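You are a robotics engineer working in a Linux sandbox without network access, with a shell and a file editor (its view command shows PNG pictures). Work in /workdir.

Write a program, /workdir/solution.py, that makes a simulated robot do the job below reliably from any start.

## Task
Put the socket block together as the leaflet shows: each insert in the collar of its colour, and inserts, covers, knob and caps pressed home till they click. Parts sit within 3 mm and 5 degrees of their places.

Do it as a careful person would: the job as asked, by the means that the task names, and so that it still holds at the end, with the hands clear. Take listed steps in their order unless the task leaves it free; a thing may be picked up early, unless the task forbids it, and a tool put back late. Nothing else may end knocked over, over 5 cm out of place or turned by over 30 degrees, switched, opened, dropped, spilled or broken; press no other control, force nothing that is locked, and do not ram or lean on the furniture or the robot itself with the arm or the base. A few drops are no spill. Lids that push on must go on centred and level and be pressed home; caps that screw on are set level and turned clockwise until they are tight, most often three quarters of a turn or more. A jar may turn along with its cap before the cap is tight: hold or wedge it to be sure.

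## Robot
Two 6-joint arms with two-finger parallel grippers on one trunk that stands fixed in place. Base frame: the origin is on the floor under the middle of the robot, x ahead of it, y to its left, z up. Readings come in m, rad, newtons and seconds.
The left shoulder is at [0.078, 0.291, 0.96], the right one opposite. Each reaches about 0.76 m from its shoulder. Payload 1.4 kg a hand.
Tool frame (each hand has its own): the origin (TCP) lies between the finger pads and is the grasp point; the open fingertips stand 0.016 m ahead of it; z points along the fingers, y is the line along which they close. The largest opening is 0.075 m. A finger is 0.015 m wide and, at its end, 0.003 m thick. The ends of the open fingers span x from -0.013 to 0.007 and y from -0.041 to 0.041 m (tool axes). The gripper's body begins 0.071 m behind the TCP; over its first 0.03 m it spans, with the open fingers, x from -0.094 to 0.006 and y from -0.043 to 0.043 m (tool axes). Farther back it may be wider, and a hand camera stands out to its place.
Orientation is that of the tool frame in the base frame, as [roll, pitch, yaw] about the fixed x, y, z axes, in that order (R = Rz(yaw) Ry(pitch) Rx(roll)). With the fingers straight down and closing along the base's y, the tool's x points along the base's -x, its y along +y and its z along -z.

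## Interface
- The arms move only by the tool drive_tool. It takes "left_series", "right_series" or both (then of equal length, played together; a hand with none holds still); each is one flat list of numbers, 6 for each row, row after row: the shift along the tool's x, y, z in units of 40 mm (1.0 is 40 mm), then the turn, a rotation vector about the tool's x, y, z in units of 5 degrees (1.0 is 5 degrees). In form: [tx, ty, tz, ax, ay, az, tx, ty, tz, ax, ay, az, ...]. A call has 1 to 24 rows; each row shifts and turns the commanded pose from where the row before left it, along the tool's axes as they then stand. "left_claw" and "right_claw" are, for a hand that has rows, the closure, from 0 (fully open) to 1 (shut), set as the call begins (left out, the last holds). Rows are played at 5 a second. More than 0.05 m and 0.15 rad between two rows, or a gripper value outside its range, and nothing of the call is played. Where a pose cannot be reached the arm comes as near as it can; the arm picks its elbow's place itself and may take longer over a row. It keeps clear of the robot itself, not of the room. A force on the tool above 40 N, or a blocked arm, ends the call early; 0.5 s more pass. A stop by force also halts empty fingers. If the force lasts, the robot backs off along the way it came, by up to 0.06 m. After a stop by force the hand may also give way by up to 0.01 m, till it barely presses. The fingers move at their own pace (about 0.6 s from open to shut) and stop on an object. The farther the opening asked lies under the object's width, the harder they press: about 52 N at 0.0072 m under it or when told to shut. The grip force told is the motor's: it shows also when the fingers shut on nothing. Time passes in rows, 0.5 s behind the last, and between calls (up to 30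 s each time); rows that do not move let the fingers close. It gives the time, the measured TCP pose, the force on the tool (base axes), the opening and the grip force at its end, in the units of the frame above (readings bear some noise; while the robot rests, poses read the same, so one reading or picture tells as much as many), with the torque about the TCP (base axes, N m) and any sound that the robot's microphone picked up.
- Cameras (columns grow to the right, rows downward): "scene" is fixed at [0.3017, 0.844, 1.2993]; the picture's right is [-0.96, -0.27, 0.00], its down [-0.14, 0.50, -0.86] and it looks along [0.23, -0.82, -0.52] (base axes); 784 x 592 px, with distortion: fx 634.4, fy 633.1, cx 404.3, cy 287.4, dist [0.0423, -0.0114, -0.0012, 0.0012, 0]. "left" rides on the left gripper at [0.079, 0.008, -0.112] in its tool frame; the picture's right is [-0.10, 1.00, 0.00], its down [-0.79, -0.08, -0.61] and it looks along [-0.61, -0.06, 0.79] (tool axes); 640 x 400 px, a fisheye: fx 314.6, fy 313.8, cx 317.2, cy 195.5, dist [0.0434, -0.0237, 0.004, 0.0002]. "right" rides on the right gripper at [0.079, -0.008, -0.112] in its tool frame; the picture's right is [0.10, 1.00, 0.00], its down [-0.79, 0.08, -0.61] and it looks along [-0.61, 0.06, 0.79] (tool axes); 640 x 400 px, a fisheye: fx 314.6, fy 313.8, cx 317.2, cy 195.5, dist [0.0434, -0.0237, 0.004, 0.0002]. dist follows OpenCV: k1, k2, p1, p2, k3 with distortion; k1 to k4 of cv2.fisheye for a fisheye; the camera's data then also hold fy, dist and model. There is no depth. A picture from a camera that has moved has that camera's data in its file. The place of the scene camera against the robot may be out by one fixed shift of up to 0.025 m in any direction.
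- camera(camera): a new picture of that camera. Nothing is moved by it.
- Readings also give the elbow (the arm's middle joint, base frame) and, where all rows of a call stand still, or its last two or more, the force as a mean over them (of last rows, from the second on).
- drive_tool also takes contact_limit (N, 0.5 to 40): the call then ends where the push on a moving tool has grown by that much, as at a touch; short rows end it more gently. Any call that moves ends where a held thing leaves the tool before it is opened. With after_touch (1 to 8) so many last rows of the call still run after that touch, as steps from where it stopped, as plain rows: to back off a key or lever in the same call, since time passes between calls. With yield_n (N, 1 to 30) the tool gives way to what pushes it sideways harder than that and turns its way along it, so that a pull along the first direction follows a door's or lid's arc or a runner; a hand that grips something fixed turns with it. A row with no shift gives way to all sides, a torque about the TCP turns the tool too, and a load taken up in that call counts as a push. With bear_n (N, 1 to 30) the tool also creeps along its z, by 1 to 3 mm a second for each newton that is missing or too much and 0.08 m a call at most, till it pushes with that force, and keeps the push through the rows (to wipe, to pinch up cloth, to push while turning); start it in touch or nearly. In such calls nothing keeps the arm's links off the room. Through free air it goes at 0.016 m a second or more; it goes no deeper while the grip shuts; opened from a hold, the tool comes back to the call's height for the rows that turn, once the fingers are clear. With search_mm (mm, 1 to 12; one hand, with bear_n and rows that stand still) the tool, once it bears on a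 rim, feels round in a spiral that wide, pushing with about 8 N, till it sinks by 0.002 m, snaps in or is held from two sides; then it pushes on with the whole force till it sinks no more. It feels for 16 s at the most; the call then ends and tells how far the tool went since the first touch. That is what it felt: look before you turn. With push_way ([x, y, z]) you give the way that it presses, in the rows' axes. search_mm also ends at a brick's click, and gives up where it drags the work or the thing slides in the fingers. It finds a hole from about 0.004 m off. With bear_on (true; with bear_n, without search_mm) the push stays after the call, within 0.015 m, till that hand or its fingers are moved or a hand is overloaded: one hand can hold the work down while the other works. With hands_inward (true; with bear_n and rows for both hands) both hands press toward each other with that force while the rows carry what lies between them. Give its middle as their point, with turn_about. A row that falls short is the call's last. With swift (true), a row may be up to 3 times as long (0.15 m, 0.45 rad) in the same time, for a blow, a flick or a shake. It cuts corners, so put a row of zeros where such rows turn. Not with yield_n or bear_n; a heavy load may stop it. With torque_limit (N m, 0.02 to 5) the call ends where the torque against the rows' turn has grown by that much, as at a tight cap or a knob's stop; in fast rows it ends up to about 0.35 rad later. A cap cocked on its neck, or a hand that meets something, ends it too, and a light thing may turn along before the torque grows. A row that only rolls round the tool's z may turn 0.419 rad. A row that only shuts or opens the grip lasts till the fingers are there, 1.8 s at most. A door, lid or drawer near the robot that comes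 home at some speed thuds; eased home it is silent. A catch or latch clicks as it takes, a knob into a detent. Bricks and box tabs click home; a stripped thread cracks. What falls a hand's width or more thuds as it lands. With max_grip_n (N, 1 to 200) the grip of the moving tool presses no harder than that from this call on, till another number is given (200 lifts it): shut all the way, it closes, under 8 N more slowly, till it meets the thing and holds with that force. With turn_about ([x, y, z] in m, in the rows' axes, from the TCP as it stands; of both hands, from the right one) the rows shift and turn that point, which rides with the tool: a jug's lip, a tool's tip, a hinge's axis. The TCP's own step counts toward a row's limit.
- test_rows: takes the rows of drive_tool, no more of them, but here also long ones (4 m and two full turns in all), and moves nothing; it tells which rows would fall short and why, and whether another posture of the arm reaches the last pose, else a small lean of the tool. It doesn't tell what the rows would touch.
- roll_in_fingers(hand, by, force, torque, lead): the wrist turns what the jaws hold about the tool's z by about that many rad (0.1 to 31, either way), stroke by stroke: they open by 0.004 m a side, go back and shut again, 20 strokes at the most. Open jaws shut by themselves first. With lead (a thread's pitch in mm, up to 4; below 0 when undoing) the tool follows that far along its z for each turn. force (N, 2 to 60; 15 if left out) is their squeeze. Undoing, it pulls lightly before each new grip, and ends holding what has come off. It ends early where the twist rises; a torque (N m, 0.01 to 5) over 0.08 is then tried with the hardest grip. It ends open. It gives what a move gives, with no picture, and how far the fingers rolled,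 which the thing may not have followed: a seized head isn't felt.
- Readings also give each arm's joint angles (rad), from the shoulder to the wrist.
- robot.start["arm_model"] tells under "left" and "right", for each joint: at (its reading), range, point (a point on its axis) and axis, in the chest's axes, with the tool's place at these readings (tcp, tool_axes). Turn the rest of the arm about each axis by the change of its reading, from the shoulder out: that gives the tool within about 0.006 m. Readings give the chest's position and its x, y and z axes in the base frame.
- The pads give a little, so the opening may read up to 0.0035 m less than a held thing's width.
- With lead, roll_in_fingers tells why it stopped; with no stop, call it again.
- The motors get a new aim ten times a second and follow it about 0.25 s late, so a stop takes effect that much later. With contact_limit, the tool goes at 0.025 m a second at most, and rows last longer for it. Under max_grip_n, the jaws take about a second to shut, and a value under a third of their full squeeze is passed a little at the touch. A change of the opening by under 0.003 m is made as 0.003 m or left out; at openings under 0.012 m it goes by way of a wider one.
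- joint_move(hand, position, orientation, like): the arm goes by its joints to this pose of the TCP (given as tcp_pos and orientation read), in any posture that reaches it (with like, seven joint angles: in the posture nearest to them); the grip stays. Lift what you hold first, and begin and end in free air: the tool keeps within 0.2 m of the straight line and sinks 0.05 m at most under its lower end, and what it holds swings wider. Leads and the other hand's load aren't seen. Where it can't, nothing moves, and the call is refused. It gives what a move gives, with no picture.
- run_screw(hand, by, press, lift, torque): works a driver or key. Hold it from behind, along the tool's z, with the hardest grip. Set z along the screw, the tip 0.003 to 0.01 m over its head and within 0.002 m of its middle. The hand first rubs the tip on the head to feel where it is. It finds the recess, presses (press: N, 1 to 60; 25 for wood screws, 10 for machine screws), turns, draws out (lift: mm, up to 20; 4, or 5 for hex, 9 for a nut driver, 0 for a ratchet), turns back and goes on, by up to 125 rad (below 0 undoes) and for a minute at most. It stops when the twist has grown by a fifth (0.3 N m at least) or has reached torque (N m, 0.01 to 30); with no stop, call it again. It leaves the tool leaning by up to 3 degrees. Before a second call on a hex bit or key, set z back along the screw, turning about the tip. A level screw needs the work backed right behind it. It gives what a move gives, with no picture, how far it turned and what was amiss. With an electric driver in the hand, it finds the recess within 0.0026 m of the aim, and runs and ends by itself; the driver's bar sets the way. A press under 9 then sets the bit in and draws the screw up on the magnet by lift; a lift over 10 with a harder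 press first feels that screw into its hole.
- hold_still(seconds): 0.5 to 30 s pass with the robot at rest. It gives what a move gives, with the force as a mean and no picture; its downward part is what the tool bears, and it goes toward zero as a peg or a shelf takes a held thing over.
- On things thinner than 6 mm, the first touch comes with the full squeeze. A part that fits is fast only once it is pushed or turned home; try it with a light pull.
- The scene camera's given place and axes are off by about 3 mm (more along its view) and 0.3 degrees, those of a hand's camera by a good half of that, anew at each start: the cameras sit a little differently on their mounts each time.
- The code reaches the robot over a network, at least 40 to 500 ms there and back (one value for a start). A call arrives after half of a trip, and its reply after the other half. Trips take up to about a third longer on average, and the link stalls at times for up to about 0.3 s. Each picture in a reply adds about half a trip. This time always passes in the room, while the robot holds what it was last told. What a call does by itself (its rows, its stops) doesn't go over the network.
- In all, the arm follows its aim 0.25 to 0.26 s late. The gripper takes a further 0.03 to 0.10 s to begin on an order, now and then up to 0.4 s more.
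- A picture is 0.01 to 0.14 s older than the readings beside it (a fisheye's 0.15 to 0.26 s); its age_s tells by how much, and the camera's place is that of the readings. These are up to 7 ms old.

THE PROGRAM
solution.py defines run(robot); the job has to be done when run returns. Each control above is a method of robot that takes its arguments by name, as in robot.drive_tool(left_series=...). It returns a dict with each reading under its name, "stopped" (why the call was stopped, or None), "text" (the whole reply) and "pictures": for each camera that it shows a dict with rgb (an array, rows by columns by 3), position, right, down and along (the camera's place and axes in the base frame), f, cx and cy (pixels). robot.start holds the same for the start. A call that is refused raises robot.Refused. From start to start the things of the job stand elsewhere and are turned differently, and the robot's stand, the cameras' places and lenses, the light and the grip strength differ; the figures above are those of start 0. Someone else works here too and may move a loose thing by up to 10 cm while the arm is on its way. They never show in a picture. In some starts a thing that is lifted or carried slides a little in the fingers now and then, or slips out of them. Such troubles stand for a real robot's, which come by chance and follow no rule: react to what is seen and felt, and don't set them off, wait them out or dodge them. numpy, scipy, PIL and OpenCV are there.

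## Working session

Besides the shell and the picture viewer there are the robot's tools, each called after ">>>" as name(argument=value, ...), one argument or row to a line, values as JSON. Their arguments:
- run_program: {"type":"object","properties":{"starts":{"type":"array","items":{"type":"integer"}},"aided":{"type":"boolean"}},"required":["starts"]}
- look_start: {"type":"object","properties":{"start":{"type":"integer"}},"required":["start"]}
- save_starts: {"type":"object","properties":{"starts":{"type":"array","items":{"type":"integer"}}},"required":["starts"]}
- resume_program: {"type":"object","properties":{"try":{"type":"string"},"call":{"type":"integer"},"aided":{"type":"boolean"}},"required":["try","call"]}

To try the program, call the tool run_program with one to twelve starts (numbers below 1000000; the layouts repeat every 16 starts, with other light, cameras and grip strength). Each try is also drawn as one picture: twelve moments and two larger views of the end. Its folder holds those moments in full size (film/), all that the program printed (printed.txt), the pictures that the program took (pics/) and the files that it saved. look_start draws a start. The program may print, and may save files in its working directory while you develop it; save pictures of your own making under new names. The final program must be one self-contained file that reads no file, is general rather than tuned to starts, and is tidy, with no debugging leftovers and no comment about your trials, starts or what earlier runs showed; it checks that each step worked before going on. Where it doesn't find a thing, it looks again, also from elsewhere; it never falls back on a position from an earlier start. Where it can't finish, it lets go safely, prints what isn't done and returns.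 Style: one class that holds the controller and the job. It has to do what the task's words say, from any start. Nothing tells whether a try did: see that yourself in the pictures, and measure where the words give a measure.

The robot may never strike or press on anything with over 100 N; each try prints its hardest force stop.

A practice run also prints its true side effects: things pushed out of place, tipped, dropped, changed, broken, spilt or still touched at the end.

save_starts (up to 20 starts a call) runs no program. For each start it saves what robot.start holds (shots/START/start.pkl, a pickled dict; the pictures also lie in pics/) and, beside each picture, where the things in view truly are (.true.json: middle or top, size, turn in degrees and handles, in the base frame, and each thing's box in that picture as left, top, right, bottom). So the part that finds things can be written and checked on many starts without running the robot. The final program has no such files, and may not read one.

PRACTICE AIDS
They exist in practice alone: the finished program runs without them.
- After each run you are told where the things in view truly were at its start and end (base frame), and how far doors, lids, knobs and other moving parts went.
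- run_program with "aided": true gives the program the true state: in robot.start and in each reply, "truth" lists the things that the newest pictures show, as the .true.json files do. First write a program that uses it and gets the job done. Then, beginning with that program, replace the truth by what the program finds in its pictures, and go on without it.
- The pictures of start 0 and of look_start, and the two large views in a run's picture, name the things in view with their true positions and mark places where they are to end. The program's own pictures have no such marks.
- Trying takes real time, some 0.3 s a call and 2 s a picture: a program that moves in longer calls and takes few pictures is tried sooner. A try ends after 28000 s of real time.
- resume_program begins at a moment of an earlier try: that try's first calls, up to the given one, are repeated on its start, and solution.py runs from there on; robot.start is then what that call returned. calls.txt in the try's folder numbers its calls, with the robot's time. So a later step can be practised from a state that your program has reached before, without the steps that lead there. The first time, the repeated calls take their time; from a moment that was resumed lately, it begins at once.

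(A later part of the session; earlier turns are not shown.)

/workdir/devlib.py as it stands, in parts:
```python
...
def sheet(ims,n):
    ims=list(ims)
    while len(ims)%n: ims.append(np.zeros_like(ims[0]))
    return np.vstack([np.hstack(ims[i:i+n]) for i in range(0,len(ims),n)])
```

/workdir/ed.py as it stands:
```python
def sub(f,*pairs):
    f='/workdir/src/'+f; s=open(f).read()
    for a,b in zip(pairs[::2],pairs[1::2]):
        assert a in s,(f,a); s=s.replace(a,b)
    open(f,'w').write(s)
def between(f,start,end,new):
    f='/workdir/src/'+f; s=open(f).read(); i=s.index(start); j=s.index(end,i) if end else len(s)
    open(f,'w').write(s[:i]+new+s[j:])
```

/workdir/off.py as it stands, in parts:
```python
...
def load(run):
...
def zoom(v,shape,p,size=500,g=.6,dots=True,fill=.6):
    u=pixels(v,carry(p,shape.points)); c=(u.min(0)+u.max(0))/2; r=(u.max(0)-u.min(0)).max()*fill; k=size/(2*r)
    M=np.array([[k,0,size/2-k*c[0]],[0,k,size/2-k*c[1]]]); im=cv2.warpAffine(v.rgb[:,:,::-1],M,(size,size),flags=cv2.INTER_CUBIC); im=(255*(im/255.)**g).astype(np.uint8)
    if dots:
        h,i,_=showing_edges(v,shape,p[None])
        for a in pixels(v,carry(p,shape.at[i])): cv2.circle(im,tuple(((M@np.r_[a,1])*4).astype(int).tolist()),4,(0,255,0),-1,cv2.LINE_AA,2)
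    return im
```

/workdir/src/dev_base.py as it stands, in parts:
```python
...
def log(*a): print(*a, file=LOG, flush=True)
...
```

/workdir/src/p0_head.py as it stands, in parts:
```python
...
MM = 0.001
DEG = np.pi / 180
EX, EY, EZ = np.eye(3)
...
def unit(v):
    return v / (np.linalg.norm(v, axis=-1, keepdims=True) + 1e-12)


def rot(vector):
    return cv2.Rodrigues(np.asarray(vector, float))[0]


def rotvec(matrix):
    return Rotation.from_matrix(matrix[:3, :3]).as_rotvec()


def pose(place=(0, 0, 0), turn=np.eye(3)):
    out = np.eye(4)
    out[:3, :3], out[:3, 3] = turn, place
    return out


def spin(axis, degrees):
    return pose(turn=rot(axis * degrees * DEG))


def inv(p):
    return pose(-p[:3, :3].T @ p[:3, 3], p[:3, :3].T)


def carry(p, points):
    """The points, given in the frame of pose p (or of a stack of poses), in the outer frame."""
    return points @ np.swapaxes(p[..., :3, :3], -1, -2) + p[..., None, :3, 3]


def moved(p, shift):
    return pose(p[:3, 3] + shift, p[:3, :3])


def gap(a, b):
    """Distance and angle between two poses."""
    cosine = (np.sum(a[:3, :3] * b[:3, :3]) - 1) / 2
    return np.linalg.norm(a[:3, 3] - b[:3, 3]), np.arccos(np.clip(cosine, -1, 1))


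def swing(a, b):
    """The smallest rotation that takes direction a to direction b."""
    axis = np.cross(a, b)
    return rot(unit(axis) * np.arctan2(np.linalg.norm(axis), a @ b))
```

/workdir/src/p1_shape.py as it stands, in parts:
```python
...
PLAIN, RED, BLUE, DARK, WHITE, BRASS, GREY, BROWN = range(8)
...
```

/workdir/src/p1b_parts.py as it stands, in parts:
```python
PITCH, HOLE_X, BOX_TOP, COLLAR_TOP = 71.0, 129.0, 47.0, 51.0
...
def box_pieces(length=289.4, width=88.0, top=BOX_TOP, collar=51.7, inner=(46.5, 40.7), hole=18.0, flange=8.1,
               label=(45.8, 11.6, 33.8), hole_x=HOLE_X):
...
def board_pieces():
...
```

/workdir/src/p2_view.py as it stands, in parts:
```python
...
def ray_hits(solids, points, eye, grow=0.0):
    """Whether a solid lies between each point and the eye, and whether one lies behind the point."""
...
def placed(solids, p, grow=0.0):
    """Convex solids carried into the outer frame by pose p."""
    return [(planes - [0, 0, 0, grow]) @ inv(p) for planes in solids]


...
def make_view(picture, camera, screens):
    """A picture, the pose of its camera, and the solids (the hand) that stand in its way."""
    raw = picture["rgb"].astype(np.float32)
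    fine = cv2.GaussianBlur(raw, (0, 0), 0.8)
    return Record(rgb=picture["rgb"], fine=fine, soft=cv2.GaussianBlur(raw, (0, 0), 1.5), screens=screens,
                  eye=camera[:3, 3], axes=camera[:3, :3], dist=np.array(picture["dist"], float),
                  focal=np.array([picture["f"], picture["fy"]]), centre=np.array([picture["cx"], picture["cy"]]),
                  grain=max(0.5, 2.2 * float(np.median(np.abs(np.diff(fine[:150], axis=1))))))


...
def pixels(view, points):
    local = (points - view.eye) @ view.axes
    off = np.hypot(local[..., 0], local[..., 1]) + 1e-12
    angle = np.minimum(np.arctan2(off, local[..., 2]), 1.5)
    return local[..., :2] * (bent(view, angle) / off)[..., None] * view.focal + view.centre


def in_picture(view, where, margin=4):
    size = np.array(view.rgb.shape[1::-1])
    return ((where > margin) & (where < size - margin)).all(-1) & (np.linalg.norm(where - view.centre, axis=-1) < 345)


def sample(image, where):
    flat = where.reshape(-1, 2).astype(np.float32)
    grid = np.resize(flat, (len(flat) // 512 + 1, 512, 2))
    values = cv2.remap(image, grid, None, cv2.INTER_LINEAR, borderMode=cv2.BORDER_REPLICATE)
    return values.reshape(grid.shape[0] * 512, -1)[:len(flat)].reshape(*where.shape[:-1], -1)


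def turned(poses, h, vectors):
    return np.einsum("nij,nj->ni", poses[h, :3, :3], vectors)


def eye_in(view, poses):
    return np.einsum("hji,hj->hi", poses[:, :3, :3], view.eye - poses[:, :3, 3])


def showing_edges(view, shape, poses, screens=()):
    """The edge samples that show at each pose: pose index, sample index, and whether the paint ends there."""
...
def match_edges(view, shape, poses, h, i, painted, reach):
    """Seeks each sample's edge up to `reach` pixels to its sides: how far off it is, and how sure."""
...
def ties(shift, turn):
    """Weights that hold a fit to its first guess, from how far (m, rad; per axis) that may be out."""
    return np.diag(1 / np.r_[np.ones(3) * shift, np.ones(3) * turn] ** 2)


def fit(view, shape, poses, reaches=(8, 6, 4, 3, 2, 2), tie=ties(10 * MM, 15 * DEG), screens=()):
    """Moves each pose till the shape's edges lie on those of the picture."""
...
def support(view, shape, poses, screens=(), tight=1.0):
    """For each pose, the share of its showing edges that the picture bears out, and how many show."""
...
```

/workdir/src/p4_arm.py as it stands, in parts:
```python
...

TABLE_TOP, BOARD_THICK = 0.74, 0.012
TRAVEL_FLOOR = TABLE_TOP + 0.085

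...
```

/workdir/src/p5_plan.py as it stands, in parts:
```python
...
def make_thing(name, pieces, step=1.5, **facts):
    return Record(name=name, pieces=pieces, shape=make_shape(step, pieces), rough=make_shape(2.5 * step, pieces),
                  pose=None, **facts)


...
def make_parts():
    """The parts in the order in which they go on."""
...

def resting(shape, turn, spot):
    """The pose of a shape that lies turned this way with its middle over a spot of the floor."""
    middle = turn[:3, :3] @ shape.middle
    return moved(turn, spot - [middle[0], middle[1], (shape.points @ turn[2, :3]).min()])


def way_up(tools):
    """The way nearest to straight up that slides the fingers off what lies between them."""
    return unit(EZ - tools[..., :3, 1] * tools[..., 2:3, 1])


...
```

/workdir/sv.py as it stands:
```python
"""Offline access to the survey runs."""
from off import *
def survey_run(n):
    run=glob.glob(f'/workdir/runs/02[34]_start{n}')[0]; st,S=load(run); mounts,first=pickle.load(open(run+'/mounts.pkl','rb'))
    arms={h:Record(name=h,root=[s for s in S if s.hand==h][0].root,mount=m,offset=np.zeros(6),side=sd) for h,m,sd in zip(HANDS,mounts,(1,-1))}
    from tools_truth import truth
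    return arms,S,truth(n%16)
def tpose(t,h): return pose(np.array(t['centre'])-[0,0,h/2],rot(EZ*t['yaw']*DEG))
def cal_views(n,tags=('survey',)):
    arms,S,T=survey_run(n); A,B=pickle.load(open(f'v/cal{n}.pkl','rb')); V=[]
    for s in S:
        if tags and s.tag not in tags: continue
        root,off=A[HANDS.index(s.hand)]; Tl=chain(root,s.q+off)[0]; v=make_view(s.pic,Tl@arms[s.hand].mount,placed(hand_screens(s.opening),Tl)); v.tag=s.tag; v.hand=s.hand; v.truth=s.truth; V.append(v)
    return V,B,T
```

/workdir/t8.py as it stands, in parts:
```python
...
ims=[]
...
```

```bash
cd /workdir && cat > src/p3_find.py <<'E'


# ---------------------------------------------------------------- finding things by their paint

TABLE_TOP, BOARD_THICK = 0.74, 0.012
CELL = 3 * MM
FIELD = np.stack(np.meshgrid(np.arange(0.16, 0.78, CELL), np.arange(-0.54, 0.58, CELL), [TABLE_TOP]), -1)[:, :, 0]


def paint_shares(view, colours):
    """How well each colour passes for each of the paints, from 0 to 1."""
    r, g, b = np.moveaxis(np.log(colours + 4), -1, 0)
    light, tint = np.log((colours.mean(-1) + 4) / view.level), np.abs(r - b - 0.1)
    margins = [1 + 0 * r, np.minimum(r - g, r - 2 * g + b) - 0.25, b - r - 0.2, np.minimum(-light - 0.2, 0.45 - tint),
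               np.minimum(light - 0.25, 0.25 - tint), g - b - 0.2, np.minimum(light + 0.9, 0.3 - tint),
               np.minimum(r - b - 0.38, 0.55 - r + g)]
    return 0.5 + 0.5 * np.tanh(np.stack(margins, -1) / 0.12)


def in_sight(view, points, screens=()):
    return in_picture(view, pixels(view, points)) & ~ray_hits(view.screens + list(screens), points, view.eye)[0]


def overhead(views, surface, screens=()):
    """A map of the paints on a surface over the field, as the views show it on average."""
    total, weights = 0, 0.1
    for view in views:
        shows = cv2.resize(in_sight(view, surface[::3, ::3], screens).astype(np.float32), surface.shape[1::-1]) > 0.99
        weight = (shows * np.minimum(0.35 / np.linalg.norm(surface - view.eye, axis=-1), 1) ** 3)[..., None]
        total, weights = total + weight * paint_shares(view, sample(view.soft, pixels(view, surface))), weights + weight
    return (total / weights).astype(np.float32)


def likely_places(paints, shape, count):
    """The cells of a map where a patch of the shape's paint has about its outline, best first, each with its yaw."""
    radius = np.linalg.norm(shape.half[:2])
    reach = np.arange(-int(radius / CELL) - 4, int(radius / CELL) + 5) * CELL
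    cells = np.stack(np.meshgrid(reach, reach, [-0.01]), -1)[:, :, 0]
    inner, outer = (ray_hits(shape.solids, cells, 100 * EZ, grow)[0] for grow in (0, 9 * MM))
    stencil = (inner / inner.sum() - 0.6 * (outer & ~inner) / (outer & ~inner).sum()).astype(np.float32)
    yaws = np.arange(0, 180, min(0.012 / radius / DEG, 30))
    turns = [cv2.getRotationMatrix2D((len(reach) // 2,) * 2, -yaw, 1) for yaw in yaws]
    fits = np.array([cv2.filter2D(paints[..., shape.paint[0]], -1, cv2.warpAffine(stencil, turn, stencil.shape))
                     for turn in turns])
    best = fits.max(0)
    peaks = np.argwhere((best >= cv2.dilate(best, np.ones((7, 7)))) & (best > max(0.08, 0.25 * best.max())))
    return [(tuple(cell), yaws[fits[:, cell[0], cell[1]].argmax()]) for cell in peaks[np.argsort(-best[tuple(peaks.T)])[:count]]]


def box_guesses(view):
    """Poses of the box that put its red and blue collars on patches of those colours."""
    surface = FIELD + (BOARD_THICK + COLLAR_TOP * MM) * EZ
    paints, patches = overhead([view], surface), []
    for paint in (RED, BLUE):
        stats = cv2.connectedComponentsWithStats((paints[..., paint] > 0.3).astype(np.uint8))[2][1:]
        patches.append([surface[y + high // 2, x + wide // 2] for x, y, wide, high, area in stats if area > 10])
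    return [pose((red + blue) / 2, swing(EX, unit(blue - red))) @ pose(-COLLAR_TOP * MM * EZ)
            for red, blue in itertools.product(*patches) if abs(np.linalg.norm(blue - red) - 2 * PITCH * MM) < 0.025]


def paint_match(view, shape, poses, screens=()):
    """For each pose, how well the picture has the right paint at the shape's spots."""
    eye = eye_in(view, poses)
    h, i = np.nonzero(np.sum(unit(eye[:, None] - shape.spot_at) * shape.spot_face, -1) > 0.2)
    points = turned(poses, h, shape.spot_at[i]) + poses[h, :3, 3]
    shows = in_sight(view, points, screens) & ~ray_hits(shape.solids, shape.spot_at[i], eye[h], -0.25 * MM)[0]
    shaded = (shape.spot_paint[i] == WHITE) & (turned(poses, h, shape.spot_face[i])[:, 2] < 0.7)
    shares = paint_shares(view, sample(view.fine, pixels(view, points)))
    right = shares[np.arange(len(i)), np.where(shaded, GREY, shape.spot_paint[i])]
    weight = shows * np.where(shape.spot_paint[i] == shape.paint[0], 1, 3)
    return np.bincount(h, weight * right, len(poses)) / (np.bincount(h, weight, len(poses)) + 0.5)


def likeness(view, shape, poses, screens=()):
    """For each pose, how like the shape the picture is there (0 to 1), and how much of it there is to judge by."""
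    shares, counts = support(view, shape, poses, screens)
    return shares * paint_match(view, shape, poses, screens), counts


def resting(shape, turn, spot):
    """The pose of a shape that lies turned this way with its middle over a spot of the floor."""
    middle = turn[:3, :3] @ shape.middle
    return moved(turn, spot - [middle[0], middle[1], (shape.points @ turn[2, :3]).min()])


def jostled(shape, poses, count, shift, degrees):
    """Each pose `count` times over, shifted and tilted at random about the shape's middle."""
    out = np.repeat(poses, count, 0)
    noise = np.random.default_rng(len(out)).normal(size=(len(out), 6)) * np.r_[shift, shift, shift / 2, [degrees * DEG] * 3]
    middles = carry(out, shape.middle[None])[:, 0] + noise[:, :3]
    out[:, :3, :3] = Rotation.from_rotvec(noise[:, 3:]).as_matrix() @ out[:, :3, :3]
    out[:, :3, 3] = middles - out[:, :3, :3] @ shape.middle
    return out


def search(view, thing, guesses, screens):
    """The few best poses of a thing in a view, each of another lie, from guesses that may be well out."""
    shape, tie = thing.rough, ties(np.array([15, 15, 4]) * MM, 12 * DEG)
    kept = np.zeros((0, 4, 4))
    for _ in range(3):
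        poses = np.vstack([kept, fit(view, shape, guesses, (8, 5, 3, 3), tie, screens)])
        scores, counts = likeness(view, shape, poses, screens)
        kept = []
        for p in poses[np.argsort(-scores * counts ** 0.3)]:
            if len(kept) < 5 and all(gap(p @ turn, other)[1] > 25 * DEG for other in kept for turn in thing.turns):
                kept.append(p)
        kept = np.array(kept)
        guesses = jostled(shape, kept, 5, 3 * MM, 9)
    return kept


def recognise(views, thing, guesses, screens=()):
    """The pose near the guesses that the nearest views bear out best, and how like the thing it looks in them."""
    ring = carry(guesses[0], thing.rough.spot_at)
    worth = np.array([in_sight(view, ring, screens).mean() ** 3 / np.linalg.norm(ring.mean(0) - view.eye) for view in views])
    chosen = [views[k] for k in np.argsort(-worth)[:4] if worth[k] > 0.25 * worth.max()]
    if not chosen:
        return None
    poses = np.vstack([search(view, thing, guesses, screens) for view in chosen[:2]])
    fits = np.array([fit(view, thing.shape, poses, (6, 4, 3, 2), ties(4 * MM, 4 * DEG), screens) for view in chosen])
    scores, counts = np.swapaxes([likeness(view, thing.shape, p, screens) for view, p in zip(chosen, fits)], 0, 1)
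    scores = np.sum(scores * counts, 0) / (counts.sum(0) + 1)
    k = np.argmax(scores * counts.sum(0) ** 0.3)
    middle = carry(fits[:, k], thing.shape.middle[None]).mean((0, 1))
    turn = Rotation.from_matrix(fits[:, k, :3, :3]).mean().as_matrix()
    return Record(pose=pose(middle - turn @ thing.shape.middle, turn), score=scores[k], count=counts[:, k].mean(), n=len(chosen))
E
python3 - <<'E'
from ed import *
sub('p4_arm.py','TABLE_TOP, BOARD_THICK = 0.74, 0.012\n','')
between('p5_plan.py','def resting(','def way_up','')
sub('p2_view.py',"grain=max(0.5,","level=float(np.median(fine[:200])) + 4,\n                  grain=max(0.5,")
E
cat > t18.py <<'E'
from sv import *
TN={'frame':'cover frame','knob':'timer knob','cap':'blanking cap'}
BOX=make_thing('box',box_pieces(),3); BD=make_thing('b',board_pieces(),6); ims=[]
for n in map(int,sys.argv[1:]):
    V,B,T=cal_views(n); parts=make_parts(); scr=placed(BOX.shape.solids[:2],B,3*MM); t0=time.time()
    surf=FIELD+BOARD_THICK*EZ; M=overhead(V,surf,scr); (c,yaw),=likely_places(M,BD.shape,1)
    g=tpose([t for t in T if t['name']=='brown parts board'][0],.023); print(n,'board',((FIELD[c]-g[:3,3])*1000).round(),round(yaw-np.degrees(rotvec(g)[2]))%180,round(time.time()-t0,1),end=' ')
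    on=(np.abs(carry(inv(g),FIELD)[...,:2])<(.25,.14)).all(-1); surf=FIELD+(0.014+BOARD_THICK*on[...,None])*EZ
    M=overhead(V,surf,scr); ims.append((255*np.clip(M[...,[BLUE,DARK,RED]]+M[...,[WHITE]],0,1)).astype(np.uint8)); ims.append((255*M[...,[BROWN]*3]).astype(np.uint8))
    for p in parts[:-1]:
        C=likely_places(M,p.shape,12); 
        for t in [t for t in T if t['name']==TN.get(p.name,p.name)]:
            d=np.array([np.linalg.norm(surf[c][:2]-t['centre'][:2]) for c,y in C]); print(f"{p.name[:2]}{p.name[-3:]} {d.argmin()}/{len(d)}:{d.min()*1000:.0f}",end=' ')
    print(round(time.time()-t0,1))
cv2.imwrite('v/s.png',sheet(ims[::2],8))
E
python3 t18.py $(seq 16 31)
```

```text
16 board [-8. -1.  0.] 0 1.1 soert 1/12:14 swert 0/1:10 tiert 0/2:7 frame 0/12:2 sover 2/12:6 swver 0/12:1 tiver 1/12:4 knnob 0/5:0 cacap 1/12:3 cacap 0/12:4 1.9
17 board [-19. -16.   0.] 178 0.9 soert 0/12:12 swert 0/1:8 tiert 0/2:4 frame 0/12:2 sover 2/12:2 swver 0/12:3 tiver 1/12:0 knnob 0/4:2 cacap 3/12:4 cacap 1/12:4 1.6
18 board [-5. -3.  0.] 0 1.2 soert 3/12:16 swert 0/1:9 tiert 0/2:14 frame 0/12:4 sover 3/12:3 swver 0/12:1 tiver 1/12:3 knnob 0/5:1 cacap 3/12:5 cacap 0/12:4 2.2
19 board [-12.  -3.   0.] 179 0.8 soert 0/12:3 swert 0/1:8 tiert 0/2:1 frame 0/12:8 sover 2/12:2 swver 0/12:2 tiver 1/12:3 knnob 0/3:2 cacap 1/12:0 cacap 0/12:0 1.5
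20 board [-10. -17.   0.] 1 0.8 soert 3/12:14 swert 0/1:6 tiert 0/2:9 frame 0/12:2 sover 2/12:3 swver 0/12:0 tiver 1/12:3 knnob 0/7:4 cacap 9/12:1 cacap 5/12:1 1.5
21 board [-10. -18.   0.] 2 0.9 soert 0/12:4 swert 0/1:8 tiert 0/2:6 frame 0/12:1 sover 2/12:4 swver 1/12:4 tiver 0/12:4 knnob 0/5:1 cacap 1/12:2 cacap 0/12:2 1.7
22 board [309. 560.   0.] 85 0.9 soert 0/12:7 swert 0/1:8 tiert 0/3:8 frame 0/12:1 sover 2/12:6 swver 0/12:2 tiver 1/12:1 knnob 0/5:1 cacap 2/12:7 cacap 6/12:0 1.5
23 board [ -7. -19.   0.] 0 0.9 soert 1/12:4 swert 0/1:9 tiert 1/3:2 frame 0/12:4 sover 2/12:14 swver 0/12:4 tiver 1/12:1 knnob 0/4:1 cacap 1/12:2 cacap 0/12:5 1.5
24 board [281. 603.   0.] 86 0.9 soert 0/12:4 swert 0/1:10 tiert 0/2:1 frame 0/12:2 sover 2/12:6 swver 0/12:5 tiver 1/12:7 knnob 0/3:3 cacap 1/12:7 cacap 2/12:5 1.6
25 board [ -5. -18.   0.] 2 0.8 soert 0/12:4 swert 0/1:5 tiert 0/2:4 frame 0/12:5 sover 1/12:4 swver 0/12:6 tiver 2/12:2 knnob 0/5:6 cacap 1/12:4 cacap 0/12:5 1.5
26 board [ -6. -21.   0.] 1 0.9 soert 0/12:6 swert 0/1:4 tiert 0/2:3 frame 0/12:2 sover 2/12:4 swver 0/12:2 tiver 1/12:3 knnob 0/5:4 cacap 1/12:2 cacap 0/12:3 1.5
27 board [-10.  -1.   0.] 1 0.8 soert 0/12:6 swert 0/1:9 tiert 0/2:8 frame 0/12:4 sover 2/12:1 swver 1/12:1 tiver 0/12:2 knnob 0/4:1 cacap 1/12:3 cacap 0/12:4 1.4
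28 board [-12. -24.   0.] 4 0.9 soert 3/12:14 swert 0/1:8 tiert 0/2:5 frame 0/12:1 sover 5/12:4 swver 0/12:2 tiver 2/12:5 knnob 0/5:3 cacap 0/12:3 cacap 3/12:7 1.7
29 board [-17. -17.   0.] 0 1.0 soert 1/12:4 swert 0/2:7 tiert 0/2:9 frame 0/12:4 sover 2/12:5 swver 0/12:4 tiver 1/12:9 knnob 0/5:5 cacap 1/12:8 cacap 0/12:7 1.7
30 board [-13. -15.   0.] 1 1.0 soert 0/12:3 swert 0/1:7 tiert 0/2:5 frame 0/12:3 sover 2/12:1 swver 1/12:1 tiver 0/12:1 knnob 0/4:2 cacap 1/12:3 cacap 0/12:1 1.6
31 board [-11. -14.   0.] 1 0.9 soert 7/12:8 swert 0/1:14 tiert 0/2:6 frame 0/12:3 sover 11/12:106 swver 1/12:6 tiver 0/12:7 knnob 0/4:4 cacap 1/12:4 cacap 0/12:5 1.6
```

View /workdir/v/s.png

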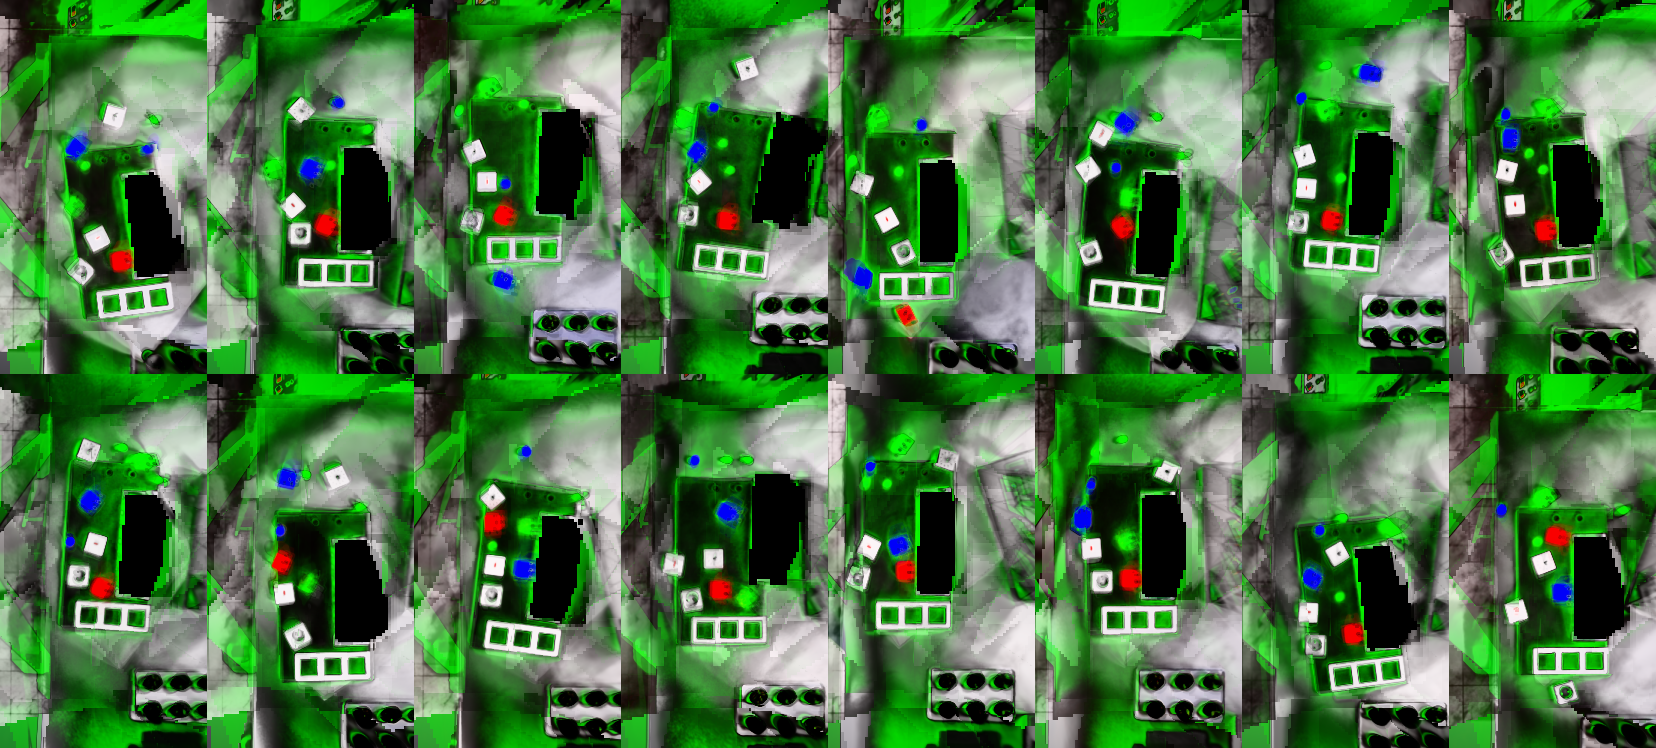

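```bash
cd /workdir && python3 - <<'E'
from ed import *
sub('p3_find.py','''np.minimum(-light - 0.2, 0.45 - tint),
               np.minimum(light - 0.25, 0.25 - tint),''','''np.minimum(-0.25 * light - 0.08, 0.45 - tint),
               np.minimum(0.4 * light - 0.1, 0.25 - tint),''',
'''    stencil = (inner / inner.sum() - 0.6 * (outer & ~inner) / (outer & ~inner).sum()).astype(np.float32)
''','''    ring = outer & ~inner
    stencil = (inner / inner.sum() - 0.8 * ring / max(ring.sum(), inner.sum())).astype(np.float32)
''','''    fits = np.array([cv2.filter2D(paints[..., shape.paint[0]], -1, cv2.warpAffine(stencil, turn, stencil.shape))
                     for turn in turns])''','''    fits = np.array([cv2.filter2D(paints[..., shape.paint[0]], -1, cv2.warpAffine(stencil, turn, stencil.shape),
                                  borderType=cv2.BORDER_CONSTANT) for turn in turns])''')
E
cat > t18.py <<'E'
from sv import *
TN={'frame':'cover frame','knob':'timer knob','cap':'blanking cap'}
BOX=make_thing('box',box_pieces(),3); BD=make_thing('b',board_pieces(),6,turns=[np.eye(4)]); ims=[]
def tilt(p): return np.degrees(np.arccos(np.clip(p[2,2],-1,1)))
for n in map(int,sys.argv[1:]):
    V,B,T=cal_views(n); parts=make_parts(); scr=placed(BOX.shape.solids[:2],B,3*MM); t0=time.time()
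    surf=FIELD+BOARD_THICK*EZ; M=overhead(V,surf,scr); (c,yaw),=likely_places(M,BD.shape,1)
    g=tpose([t for t in T if t['name']=='brown parts board'][0],.023); print(n,'board',((FIELD[c]-g[:3,3])*1000).round(),round(yaw-np.degrees(rotvec(g)[2]))%180,round(time.time()-t0,1))
    on=(np.abs(carry(inv(g),FIELD)[...,:2])<(.25,.14)).all(-1); floor=FIELD+BOARD_THICK*on[...,None]*EZ; surf=floor+.014*EZ
    M=overhead(V,surf,scr)
    for p in parts[:-1]:
        C=likely_places(M,p.shape,3 if p.name=='frame' else 8); o=[]; t0=time.time()
        for c,yaw in C:
            G=np.array([resting(p.shape,spin(EZ,yaw+a)@r,floor[c]+(p.name=='frame')*.01*EZ) for r in p.rests for a in range(0,1 if p.name=='frame' or len(p.turns)>4 and r[2,2]**2>.5 else 180,30)])
            f=recognise(V,p,G,scr)
            if f is None: continue
            m=carry(f.pose,p.shape.middle[None])[0]; t=min(T,key=lambda t:np.linalg.norm(m-t['centre'])); d=np.linalg.norm(m-t['centre'])
            s=f"{f.score:.2f}/{f.count:.0f}"
            if d<.02 and t['name']==TN.get(p.name,p.name): s=f"**{s} d{d*1000:.0f} t{tilt(f.pose):.0f}:{t['tilt']}"+(f" y{(np.degrees(np.arctan2(f.pose[1,0],f.pose[0,0]))-t['yaw']+90)%180-90:.0f}" if len(p.turns)<4 else '')+'**'
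            elif d<.03: s+=t['name'][:2]+t['name'][-3:]
            o.append((f.score,s))
        print('  ',p.name,' '.join(s for _,s in sorted(o)[::-1][:5]),f'({time.time()-t0:.0f}s)')
E
time (python3 t18.py 20 31 > v/a.txt & python3 t18.py 22 29 >v/b.txt; wait); cat v/a.txt v/b.txt
```

```text
20 board [-4. -2.  0.] 179 1.2
   socket insert **0.73/215 d2 t89:90 y0** 0.36/147 0.28/164 0.23/176 0.20/140 (7s)
   switch insert **0.76/236 d4 t0:0 y-1** (1s)
   timer insert **0.47/183 d11 t111:26 y87** 0.10/272tinob (2s)
   frame **0.61/930 d2 t0:0 y-0** 0.35/941 0.33/925 (2s)
   socket cover **0.79/278 d2 t0:0 y-0** 0.40/179 0.37/268tiver 0.35/283swver 0.27/132 (8s)
   switch cover **0.86/188 d3 t1:0 y-0** 0.51/279sover 0.48/264tiver 0.33/161 0.30/133 (7s)
   timer cover **0.49/265 d9 t165:16 y0** 0.48/288swver 0.47/280sover 0.40/145 0.30/155 (8s)
   knob **0.86/81 d6 t3:0** 0.46/71tiert 0.43/73tiert 0.38/76tiert 0.35/81tiert (2s)
   cap **0.69/86 d5 t178:180** **0.65/64 d1 t3:0** 0.34/85 0.32/82 0.30/80 (4s)
31 board [-11.   1.   0.] 1 1.3
   socket insert **0.55/177 d7 t176:0 y2** **0.54/270 d6 t0:0 y-0** 0.35/151coame 0.30/166coame 0.23/246 (8s)
   switch insert **0.67/184 d8 t173:0 y0** **0.30/264 d17 t2:0 y-0** (2s)
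   timer insert **0.80/267 d3 t1:0 y-0** 0.09/231tinob (2s)
   frame **0.70/935 d2 t0:0 y-0** 0.43/954 0.33/942 (2s)
   socket cover 0.43/286tiver 0.36/277swver 0.29/209 0.27/222 0.24/231 (9s)
   switch cover **0.82/187 d5 t18:17 y-0** 0.63/188tiver 0.36/187 0.35/204 0.23/188 (6s)
   timer cover **0.51/283 d15 t172:0 y87** 0.42/288swver 0.27/269 0.24/288 0.20/231 (9s)
   knob **0.84/80 d6 t2:180** 0.43/79brard 0.43/80tiert 0.41/80brard 0.38/81tiert (2s)
   cap **0.74/65 d5 t30:180** **0.55/66 d4 t3:0** 0.27/76coame 0.26/87 0.24/76coame (5s)
22 board [-9. -1.  0.] 1 1.3
   socket insert **0.66/250 d4 t1:0 y0** 0.28/199 0.26/160blcap 0.20/189blcap 0.18/245 (7s)
   switch insert **0.72/248 d1 t0:0 y0** (1s)
   timer insert **0.67/174 d3 t176:0 y-1** **0.52/180 d6 t103:0 y23** 0.08/252tinob (3s)
   frame **0.69/918 d1 t0:0 y0** 0.44/918 0.38/827 (2s)
   socket cover **0.78/286 d1 t0:0 y0** 0.38/286swver 0.38/287tiver 0.18/265 0.17/219 (10s)
   switch cover **0.75/187 d3 t2:0 y-0** 0.68/188tiver 0.60/187sover 0.27/142 0.18/187 (7s)
   timer cover **0.53/289 d14 t180:0 y-90** 0.46/283sover 0.43/288swver 0.17/270 0.16/285 (8s)
   knob **0.83/76 d8 t37:34** 0.44/73tiert 0.42/81tiert 0.42/79tiert 0.39/80tiert (2s)
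   cap **0.78/67 d1 t6:0** **0.42/84 d4 t162:0** 0.38/79soert 0.27/80 0.25/83 (4s)
29 board [-14. -14.   0.] 0 1.2
   socket insert **0.48/268 d7 t1:0 y-0** 0.23/178 0.21/165 0.18/182blcap 0.17/158 (8s)
   switch insert **0.64/179 d8 t82:0 y1** **0.56/180 d10 t107:0 y4** (2s)
   timer insert **0.66/186 d10 t154:27 y1** **0.58/189 d11 t162:27 y-3** 0.10/203tinob (2s)
   frame **0.67/950 d4 t1:0 y1** 0.42/852 0.42/911 (2s)
   socket cover **0.72/282 d5 t1:0 y1** 0.35/284tiver 0.34/286swver 0.34/164 0.17/268 (9s)
   switch cover **0.77/187 d7 t1:0 y1** 0.58/187sover 0.52/188tiver 0.35/142 0.18/179 (6s)
   timer cover 0.47/283sover 0.42/283swver **0.38/284 d19 t166:0 y0** 0.35/134 0.15/250 (9s)
   knob **0.85/80 d12 t3:0** 0.45/66tiert 0.38/74tiert 0.37/73tiert 0.37/76tiert (2s)
   cap **0.79/66 d9 t4:0** **0.61/75 d9 t89:90** 0.37/70soert 0.30/85soert 0.25/73 (5s)
real	1m35.696s
user	3m8.073s
sys	0m0.565s
```

```bash
cd /workdir && cat > t19.py <<'E'
# cache: for each true part, the true lie and rival lies, fitted in the nearest survey views and the close view
from sv import *
TN={'frame':'cover frame','knob':'timer knob','cap':'blanking cap'}
BOX=make_thing('box',box_pieces(),3); out=[]
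for n in map(int,sys.argv[2:]):
    V,B,T=cal_views(n,None); parts=make_parts(); scr=placed(BOX.shape.solids[:2],B,3*MM); T=list(T)
    for j,p in enumerate(parts):
        t=[t for t in T if t['name']==TN.get(p.name,p.name)][0]; T.remove(t); c=np.array(t['centre'])
        if p.name=='frame' or (n==19 and j==0): continue
        ring=c+np.array(list(itertools.product((-1,1),repeat=3)))*p.shape.half
        worth=np.array([in_sight(v,ring,scr).mean()**3/np.linalg.norm(c-v.eye)*(v.tag=='survey') for v in V]); ks=list(np.argsort(-worth)[:3])
        ks+=[k for k,v in enumerate(V) if v.tag.startswith(t['name']) and (p.name!='cap' or str(t['centre']) in v.tag)][:1]
        foot=np.r_[c[:2],t['foot_top_z'][0]]
        tl=t['tilt']; G=np.array([resting(p.shape,pose(turn=rot(tl*DEG*np.array([np.cos(a),np.sin(a),0])))@spin(EZ,t['yaw']+b),foot) for a in (np.arange(12)*np.pi/6 if tl else [0]) for b in ([0] if tl<45 else range(0,180,30))])
        H=[]
        for k in (ks[0],ks[-1]):
            F=fit(V[k],p.rough,np.vstack([G,jostled(p.rough,G,3 if tl else 8,3*MM,2)]),(8,6,4,3,3),ties(10*MM,4*DEG),scr); s,cn=likeness(V[k],p.shape,F,scr); H.append((j,F[np.argmax(s*cn**.5)]))
        for jj in ([4,5,6] if j in(4,5,6) else [j]):
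            q=parts[jj]
            for r in q.rests:
                G=np.array([resting(q.shape,spin(EZ,a)@r,foot) for a in range(0,1 if len(q.turns)>4 and r[2,2]**2>.5 else 180,30)])
                for k in (ks[0],ks[-1]): H+=[(jj,x) for x in search(V[k],q,G,scr)[:2]]
        J=np.array([h[0] for h in H]); P=np.array([h[1] for h in H]); F=np.zeros((len(ks),len(H),4,4))
        for a,k in enumerate(ks):
            for jj in set(J): F[a,J==jj]=fit(V[k],parts[jj].shape,P[J==jj],(6,4,3,2),ties(5*MM,4*DEG),scr)
        out.append(dict(n=n,j=j,t=t,ks=ks,J=J,F=F))
pickle.dump(out,open(f'v/hyp{sys.argv[1]}.pkl','wb'))
E
time (python3 t19.py 0 16 17 18 19 20 21 22 23 & python3 t19.py 1 24 25 26 27 28 29 30 31; wait)
```

```text
real	6m56.162s
user	13m39.358s
sys	0m2.440s
```

```bash
cd /workdir && cat > t20.py <<'E'
from sv import *
BOX=make_thing('box',box_pieces(),3); parts=make_parts(); C=pickle.load(open('v/hyp0.pkl','rb'))+pickle.load(open('v/hyp1.pkl','rb')); last=None; out=[]
for c in C:
    if c['n']!=last: V,B,T=cal_views(c['n'],None); scr=placed(BOX.shape.solids[:2],B,3*MM); last=c['n']
    t=c['t']; J=c['J']; F=c['F']; p=parts[c['j']]; ft=np.zeros(F.shape[:2]+(4,2)); sp=np.zeros(F.shape[:2]+(2,2))
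    for a,k in enumerate(c['ks']):
        v=V[k]
        for jj in set(J):
            s=parts[jj].shape; P=F[a,J==jj]; idx=np.flatnonzero(J==jj); h,i,pa=showing_edges(v,s,P,scr)
            if not len(h): continue
            f=match_edges(v,s,P,h,i,pa,3); m=f.sure*np.exp(-.5*f.off**2)
            sight=unit(eye_in(v,P)[h]-s.at[i]); border=(np.sum(sight*s.face1[i],1)>0)!=(np.sum(sight*s.face2[i],1)>0)
            cl=np.where(s.flat[i],2,np.where(pa,0,np.where(border,3,1)))
            np.add.at(ft[a],(idx[h],cl,0),1); np.add.at(ft[a],(idx[h],cl,1),m)
            eye=eye_in(v,P); h,i=np.nonzero(np.sum(unit(eye[:,None]-s.spot_at)*s.spot_face,-1)>.2); pts=turned(P,h,s.spot_at[i])+P[h,:3,3]
            sh=in_sight(v,pts,scr)&~ray_hits(s.solids,s.spot_at[i],eye[h],-.25*MM)[0]; shaded=(s.spot_paint[i]==WHITE)&(turned(P,h,s.spot_face[i])[:,2]<.7)
            r=paint_shares(v,sample(v.fine,pixels(v,pts)))[np.arange(len(i)),np.where(shaded,GREY,s.spot_paint[i])]; cl=(s.spot_paint[i]!=s.paint[0])*1
            np.add.at(sp[a],(idx[h],cl,0),sh); np.add.at(sp[a],(idx[h],cl,1),sh*r)
    P=F[0]; tl=np.degrees(np.arccos(np.clip(P[:,2,2],-1,1))); yaw=np.degrees(np.arctan2(P[:,1,0],P[:,0,0]))
    per=90 if c['j']==6 else 180; ok=(J==c['j'])&(abs(tl-t['tilt'])<20)&((abs((yaw-t['yaw']+per/2)%per-per/2)<15)|(c['j']>6)|(t['tilt']>45))
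    out.append(dict(n=c['n'],j=c['j'],ok=ok,ft=ft,sp=sp,J=J,tl=tl,yaw=yaw,t=t,close=len(c['ks'])>3))
pickle.dump(out,open('v/feat.pkl','wb'))
E
cat > t21.py <<'E'
import pickle,numpy as np
np.set_printoptions(precision=2,suppress=True,linewidth=200)
C=pickle.load(open('v/feat.pkl','rb')); names='iK iR iB fr cK cR cB kn ca ca'.split()
print(len(C),sum(c['close'] for c in C),[(c['n'],c['j']) for c in C if not c['ok'].any()])
for lab,sl in(('survey',slice(0,3)),('close',slice(3,4))):
  for js in([0],[1,2],[4],[5],[6],[7],[8,9]):
    A=[];W=[]
    for c in C:
        if c['j'] not in js or (lab=='close' and not c['close']) or not c['ok'].any(): continue
        x=np.concatenate([c['ft'][sl].sum(0),c['sp'][sl].sum(0)],1); g=x[:,:4,1].sum(1)-.35*x[:,:4,0].sum(1)
        A.append(x[np.argmax(np.where(c['ok'],g,-1e9))]); W.append(x[np.argmax(np.where(c['ok'],-1e9,g))])
    A=np.array(A);W=np.array(W); f=lambda A:(A[...,1].sum(0)/(A[...,0].sum(0)+1e-9))
    print(lab,names[js[0]],'n',(A[...,0].mean(0)/(3 if lab=='survey' else 1)).round(),'true',f(A),'wrong',f(W))
def ev(fn,show=False):
    o=[]
    for lab,sl in(('survey',slice(0,3)),('close',slice(3,4)),('both',slice(0,4))):
        bad=[];M=[]
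        for c in C:
            if (lab!='survey' and not c['close']) or not c['ok'].any(): continue
            g=fn(c['ft'][sl].sum(0),c['sp'][sl].sum(0),c); a=g[c['ok']].max(); k=np.argmax(np.where(c['ok'],-1e9,g)); M.append((a-g[k])/abs(a))
            if a<g[k]: bad.append(f"{c['n']}{names[c['j']]}>{names[c['J'][k]]}{c['tl'][k]:.0f}")
        o.append(f"{lab} {len(bad)} m{np.percentile(M,10):.2f}"+(' '+' '.join(bad) if show else ''))
    return ' | '.join(o)
if __name__=='__main__':
  for w in([1,.5,1,.5],[1,1,1,1],[1,1,2,1]):
    for lam in(.2,.3,.4):
        print(w,lam,ev(lambda f,s,c:((f[...,1]-lam*f[...,0])@w)*s[:,0,1]/(s[:,0,0]+.5)))
  print(ev(lambda f,s,c:((f[...,1]-.3*f[...,0])@[1,1,1,1])*s[:,0,1]/(s[:,0,0]+.5),True))
E
python3 t20.py; python3 t21.py | sed 's/\[ */[/g; s/  */ /g'
```

```text
143 141 []
survey iK n [162. 98. 42. 21. 21. 2.] true [0.8 0.48 0.91 0.48 0.75 1. ] wrong [0.69 0.48 0.12 0.61 0.76 0.5 ]
survey iR n [163. 105. 44. 22. 20. 2.] true [0.88 0.57 0.88 0.68 0.94 0.95] wrong [0.75 0.62 0. 0.59 0.96 0. ]
survey cK n [162. 50. 87. 4. 12. 3.] true [0.9 0.82 0.89 0.86 0.91 0.69] wrong [0.9 0.82 0.77 0.85 0.91 0.41]
survey cR n [162. 2. 24. 0. 15. 1.] true [0.87 0.6 0.94 0. 0.95 0.97] wrong [0.85 0.87 0.02 0.72 0.95 0.1 ]
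survey cB n [181. 67. 96. 0. 16. 20.] true [0.83 0.85 0.57 0. 0.88 0.38] wrong [0.81 0.88 0.18 0.74 0.87 0.1 ]
survey kn n [70. 21. 1. 0. 12. 0.] true [0.93 0.84 0.63 0. 0.99 0. ] wrong [0.93 0.84 0.03 0. 0.99 0.01]
survey ca n [63. 2. 0. 11. 15. 0.] true [0.89 0.37 0. 0.27 0.87 0. ] wrong [0.73 0.4 0. 0.57 0.84 0. ]
close iK n [155. 95. 44. 27. 18. 2.] true [0.78 0.55 0.84 0.6 0.78 1. ] wrong [0.67 0.5 0. 0.55 0.78 0. ]
close iR n [150. 89. 44. 31. 19. 2.] true [0.92 0.58 0.92 0.65 0.97 1. ] wrong [0.72 0.43 0. 0.43 0.97 0. ]
close cK n [158. 51. 87. 6. 11. 3.] true [0.94 0.82 0.86 0.89 0.93 0.87] wrong [0.94 0.82 0.72 0.89 0.93 0.39]
close cR n [157. 1. 24. 0. 14. 1.] true [0.95 0.55 0.95 0. 0.96 1. ] wrong [0.94 0.82 0.06 0.41 0.96 0.43]
close cB n [179. 44. 96. 0. 14. 20.] true [0.86 0.79 0.86 0. 0.77 0.59] wrong [0.89 0.96 0.24 0.11 0.81 0. ]
close kn n [68. 18. 1. 0. 11. 0.] true [0.9 0.73 0.5 0. 0.97 0. ] wrong [0.91 0.71 0.05 0. 0.97 0.01]
close ca n [63. 2. 0. 9. 14. 0.] true [0.86 0.63 0. 0.35 0.83 0. ] wrong [0.71 0.3 0. 0.47 0.83 0. ]
[1, 0.5, 1, 0.5] 0.2 survey 3 m0.04 | close 5 m0.04 | both 1 m0.04
[1, 0.5, 1, 0.5] 0.3 survey 2 m0.07 | close 5 m0.06 | both 1 m0.06
[1, 0.5, 1, 0.5] 0.4 survey 3 m0.08 | close 6 m0.08 | both 1 m0.08
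[1, 1, 1, 1] 0.2 survey 18 m-0.01 | close 7 m0.04 | both 11 m0.02
[1, 1, 1, 1] 0.3 survey 5 m0.06 | close 4 m0.05 | both 2 m0.06
[1, 1, 1, 1] 0.4 survey 4 m0.07 | close 7 m0.07 | both 2 m0.07
[1, 1, 2, 1] 0.2 survey 6 m0.06 | close 4 m0.07 | both 4 m0.07
[1, 1, 2, 1] 0.3 survey 3 m0.09 | close 4 m0.08 | both 2 m0.09
[1, 1, 2, 1] 0.4 survey 3 m0.11 | close 6 m0.10 | both 2 m0.12
survey 5 m0.06 17ca>ca148 19cK>cR171 22cR>cR178 26ca>ca21 27iR>iR167 | close 4 m0.05 17ca>ca74 20ca>ca48 28ca>ca49 31ca>ca170 | both 2 m0.06 17ca>ca74 19cK>cR171
```

```bash
cd /workdir && cat dims.py t8.py | head -50; cat > t22.py <<'E'
from sv import *
parts=make_parts(); C=pickle.load(open('v/hyp0.pkl','rb'))+pickle.load(open('v/hyp1.pkl','rb')); Fe=pickle.load(open('v/feat.pkl','rb')); ims=[]; obs=[]; last=None
for c,f in zip(C,Fe):
    if c['j']<7 or not f['close']: continue
    if c['n']!=last: V,B,T=cal_views(c['n'],None); last=c['n']
    v=V[c['ks'][3]]; g=(f['ft'][3,:,:,1]-.3*f['ft'][3,:,:,0]).sum(1); P=c['F'][3,np.argmax(np.where(f['ok'],g,-1e9))]; obs.append((c['j'],c['n'],v,P,c['t']))
    if c['j']>7 or c['t']['tilt']:
        im=zoom(v,parts[c['j']].shape,P,230,.45,dots=False,fill=.75); cv2.putText(im,f"{c['n']} t{c['t']['tilt']}",(3,12),0,.45,(0,255,255)); ims.append(im)
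pickle.dump(obs,open('v/small.pkl','wb'))
cv2.imwrite('v/s.png',sheet(ims,7))
E
python3 t22.py
```

```text
from off import *
def calibrate(make,theta,obs,names,step=2.5,reaches=(6,4,4,3,3,2,2,2),prior=2.0,pivot=np.zeros(3),ptie=np.ones(6)*5):
    """obs: list of (view,pose,screens). make(theta)->pieces"""
    theta=np.array(theta,float); t0=theta.copy(); P=[o[1].copy() for o in obs]; n=len(theta)
    for reach in reaches:
        sh=make_shape(step,make(theta)); D=[]
        for k in range(n):
            d=theta.copy(); d[k]+=0.001; s2=make_shape(step,make(d))
            if len(s2.at)!=len(sh.at): d[k]-=0.002; s2=make_shape(step,make(d)); D.append((sh.at-s2.at)/0.001)
            else: D.append((s2.at-sh.at)/0.001)
        D=np.array(D); A=[];b=[];w=[]
        for k,(o,p) in enumerate(zip(obs,P)):
            v=o[0]; h,i,pa=showing_edges(v,sh,p[None],o[2]); f=match_edges(v,sh,p[None],h,i,pa,reach)
            r=np.zeros((len(i),n+6*len(obs)))
            r[:,:n]=np.einsum('knc,nc->nk',D[:,i]@p[:3,:3].T,f.across)
            r[:,n+6*k:n+6*k+6]=np.c_[f.across*MM,np.cross(f.points-carry(p,pivot[None])[0],f.across)*DEG]
            A.append(r*f.scale[:,None]); b.append(f.off); w.append(f.sure*np.minimum(1,f.scale/1500)**2)
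        A=np.vstack(A);b=np.concatenate(b);w=np.concatenate(w); x=np.zeros(A.shape[1])
        tie=np.r_[np.ones(n)/prior**2,np.tile(1/ptie**2,len(obs))]
        for wd in (3,1.5,1):
            W=w/(1+((b-A@x)/(wd*.25*reach))**2)**2/(.5*reach)**2
            N=A.T@(A*W[:,None])+np.diag(tie); x=np.linalg.solve(N,A.T@(W*b)-tie*np.r_[theta-t0,np.ravel([np.r_[(carry(p,pivot[None])-carry(o[1],pivot[None]))[0]/MM,rotvec(p@inv(o[1]))/DEG] for o,p in zip(obs,P)])])
        theta+=x[:n]
        for k in range(len(obs)):
            d=x[n+6*k:n+6*k+6]; P[k]=pose(carry(P[k],pivot[None])[0]+d[:3]*MM,rot(d[3:]*DEG)@P[k][:3,:3])@pose(-pivot)
    sd=np.sqrt(np.diag(np.linalg.inv(N)))[:n]
    print('  '.join(f'{a}={t:.2f}±{s:.2f}' for a,t,s in zip(names,theta,sd)))
    sh=make_shape(step,make(theta)); print('support',np.array([support(o[0],sh,p,o[2])[0][0] for o,p in zip(obs,P)]))
    return theta,P,sh
def crop(view,shape,p,size=400,screens=(),extra=()):
    u=pixels(view,carry(p,shape.points)); c=(u.min(0)+u.max(0))/2; r=(u.max(0)-u.min(0)).max()*0.62; k=size/(2*r)
    M=np.array([[k,0,size/2-k*c[0]],[0,k,size/2-k*c[1]]]); im=cv2.warpAffine(view.rgb[:,:,::-1],M,(size,size),flags=cv2.INTER_CUBIC)
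    for (s,q,col) in [(shape,p,(0,255,0))]+list(extra):
        h,i,_=showing_edges(view,s,q[None],screens)
        for a in pixels(view,carry(q,s.at[i])): cv2.circle(im,tuple(((M@np.r_[a,1])*4).astype(int).tolist()),3,col,-1,cv2.LINE_AA,2)
    return im
def old4():
    out=[]
    st,L=pickle.load(open('runs/004_start4/log.pkl','rb'))
    for tag,h,r in L:
        p=r['pictures'][h]; c=camera_pose(p)
        side=1 if h=='left' else -1
        right=unit(np.array([-.1*side,1,0])); along=unit(np.array([-.61,-.06*side,.79])); along=unit(along-right*(right@along))
        T=c@inv(pose((.079,.008*side,-.112),np.array([right,np.cross(along,right),along]).T))
        out.append(Record(tag=tag,hand=h,view=make_view(p,c,placed(hand_screens(.075),T)),truth=r.get('truth')))
    return st,out
def seek(v,shape,g,n=40,sd=2.5,turn=3,reaches=(12,8,6,4,3),seed=0,screens=()):
    rng=np.random.default_rng(seed)
    P=np.array([pose(v.eye)@pose(turn=rot(rng.normal(0,sd*DEG,3)))@pose(-v.eye)@g@spin(EZ,rng.normal(0,turn)) for k in range(n)])
    P=fit(v,shape,P,reaches,ties(15*MM,6*DEG),screens); sc,m=support(v,shape,P,screens); b=np.argmax(sc*np.sqrt(m)); p=fit(v,shape,P[b],(3,2,2,2),screens=screens)[0]; sc,m=support(v,shape,p,screens)
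```

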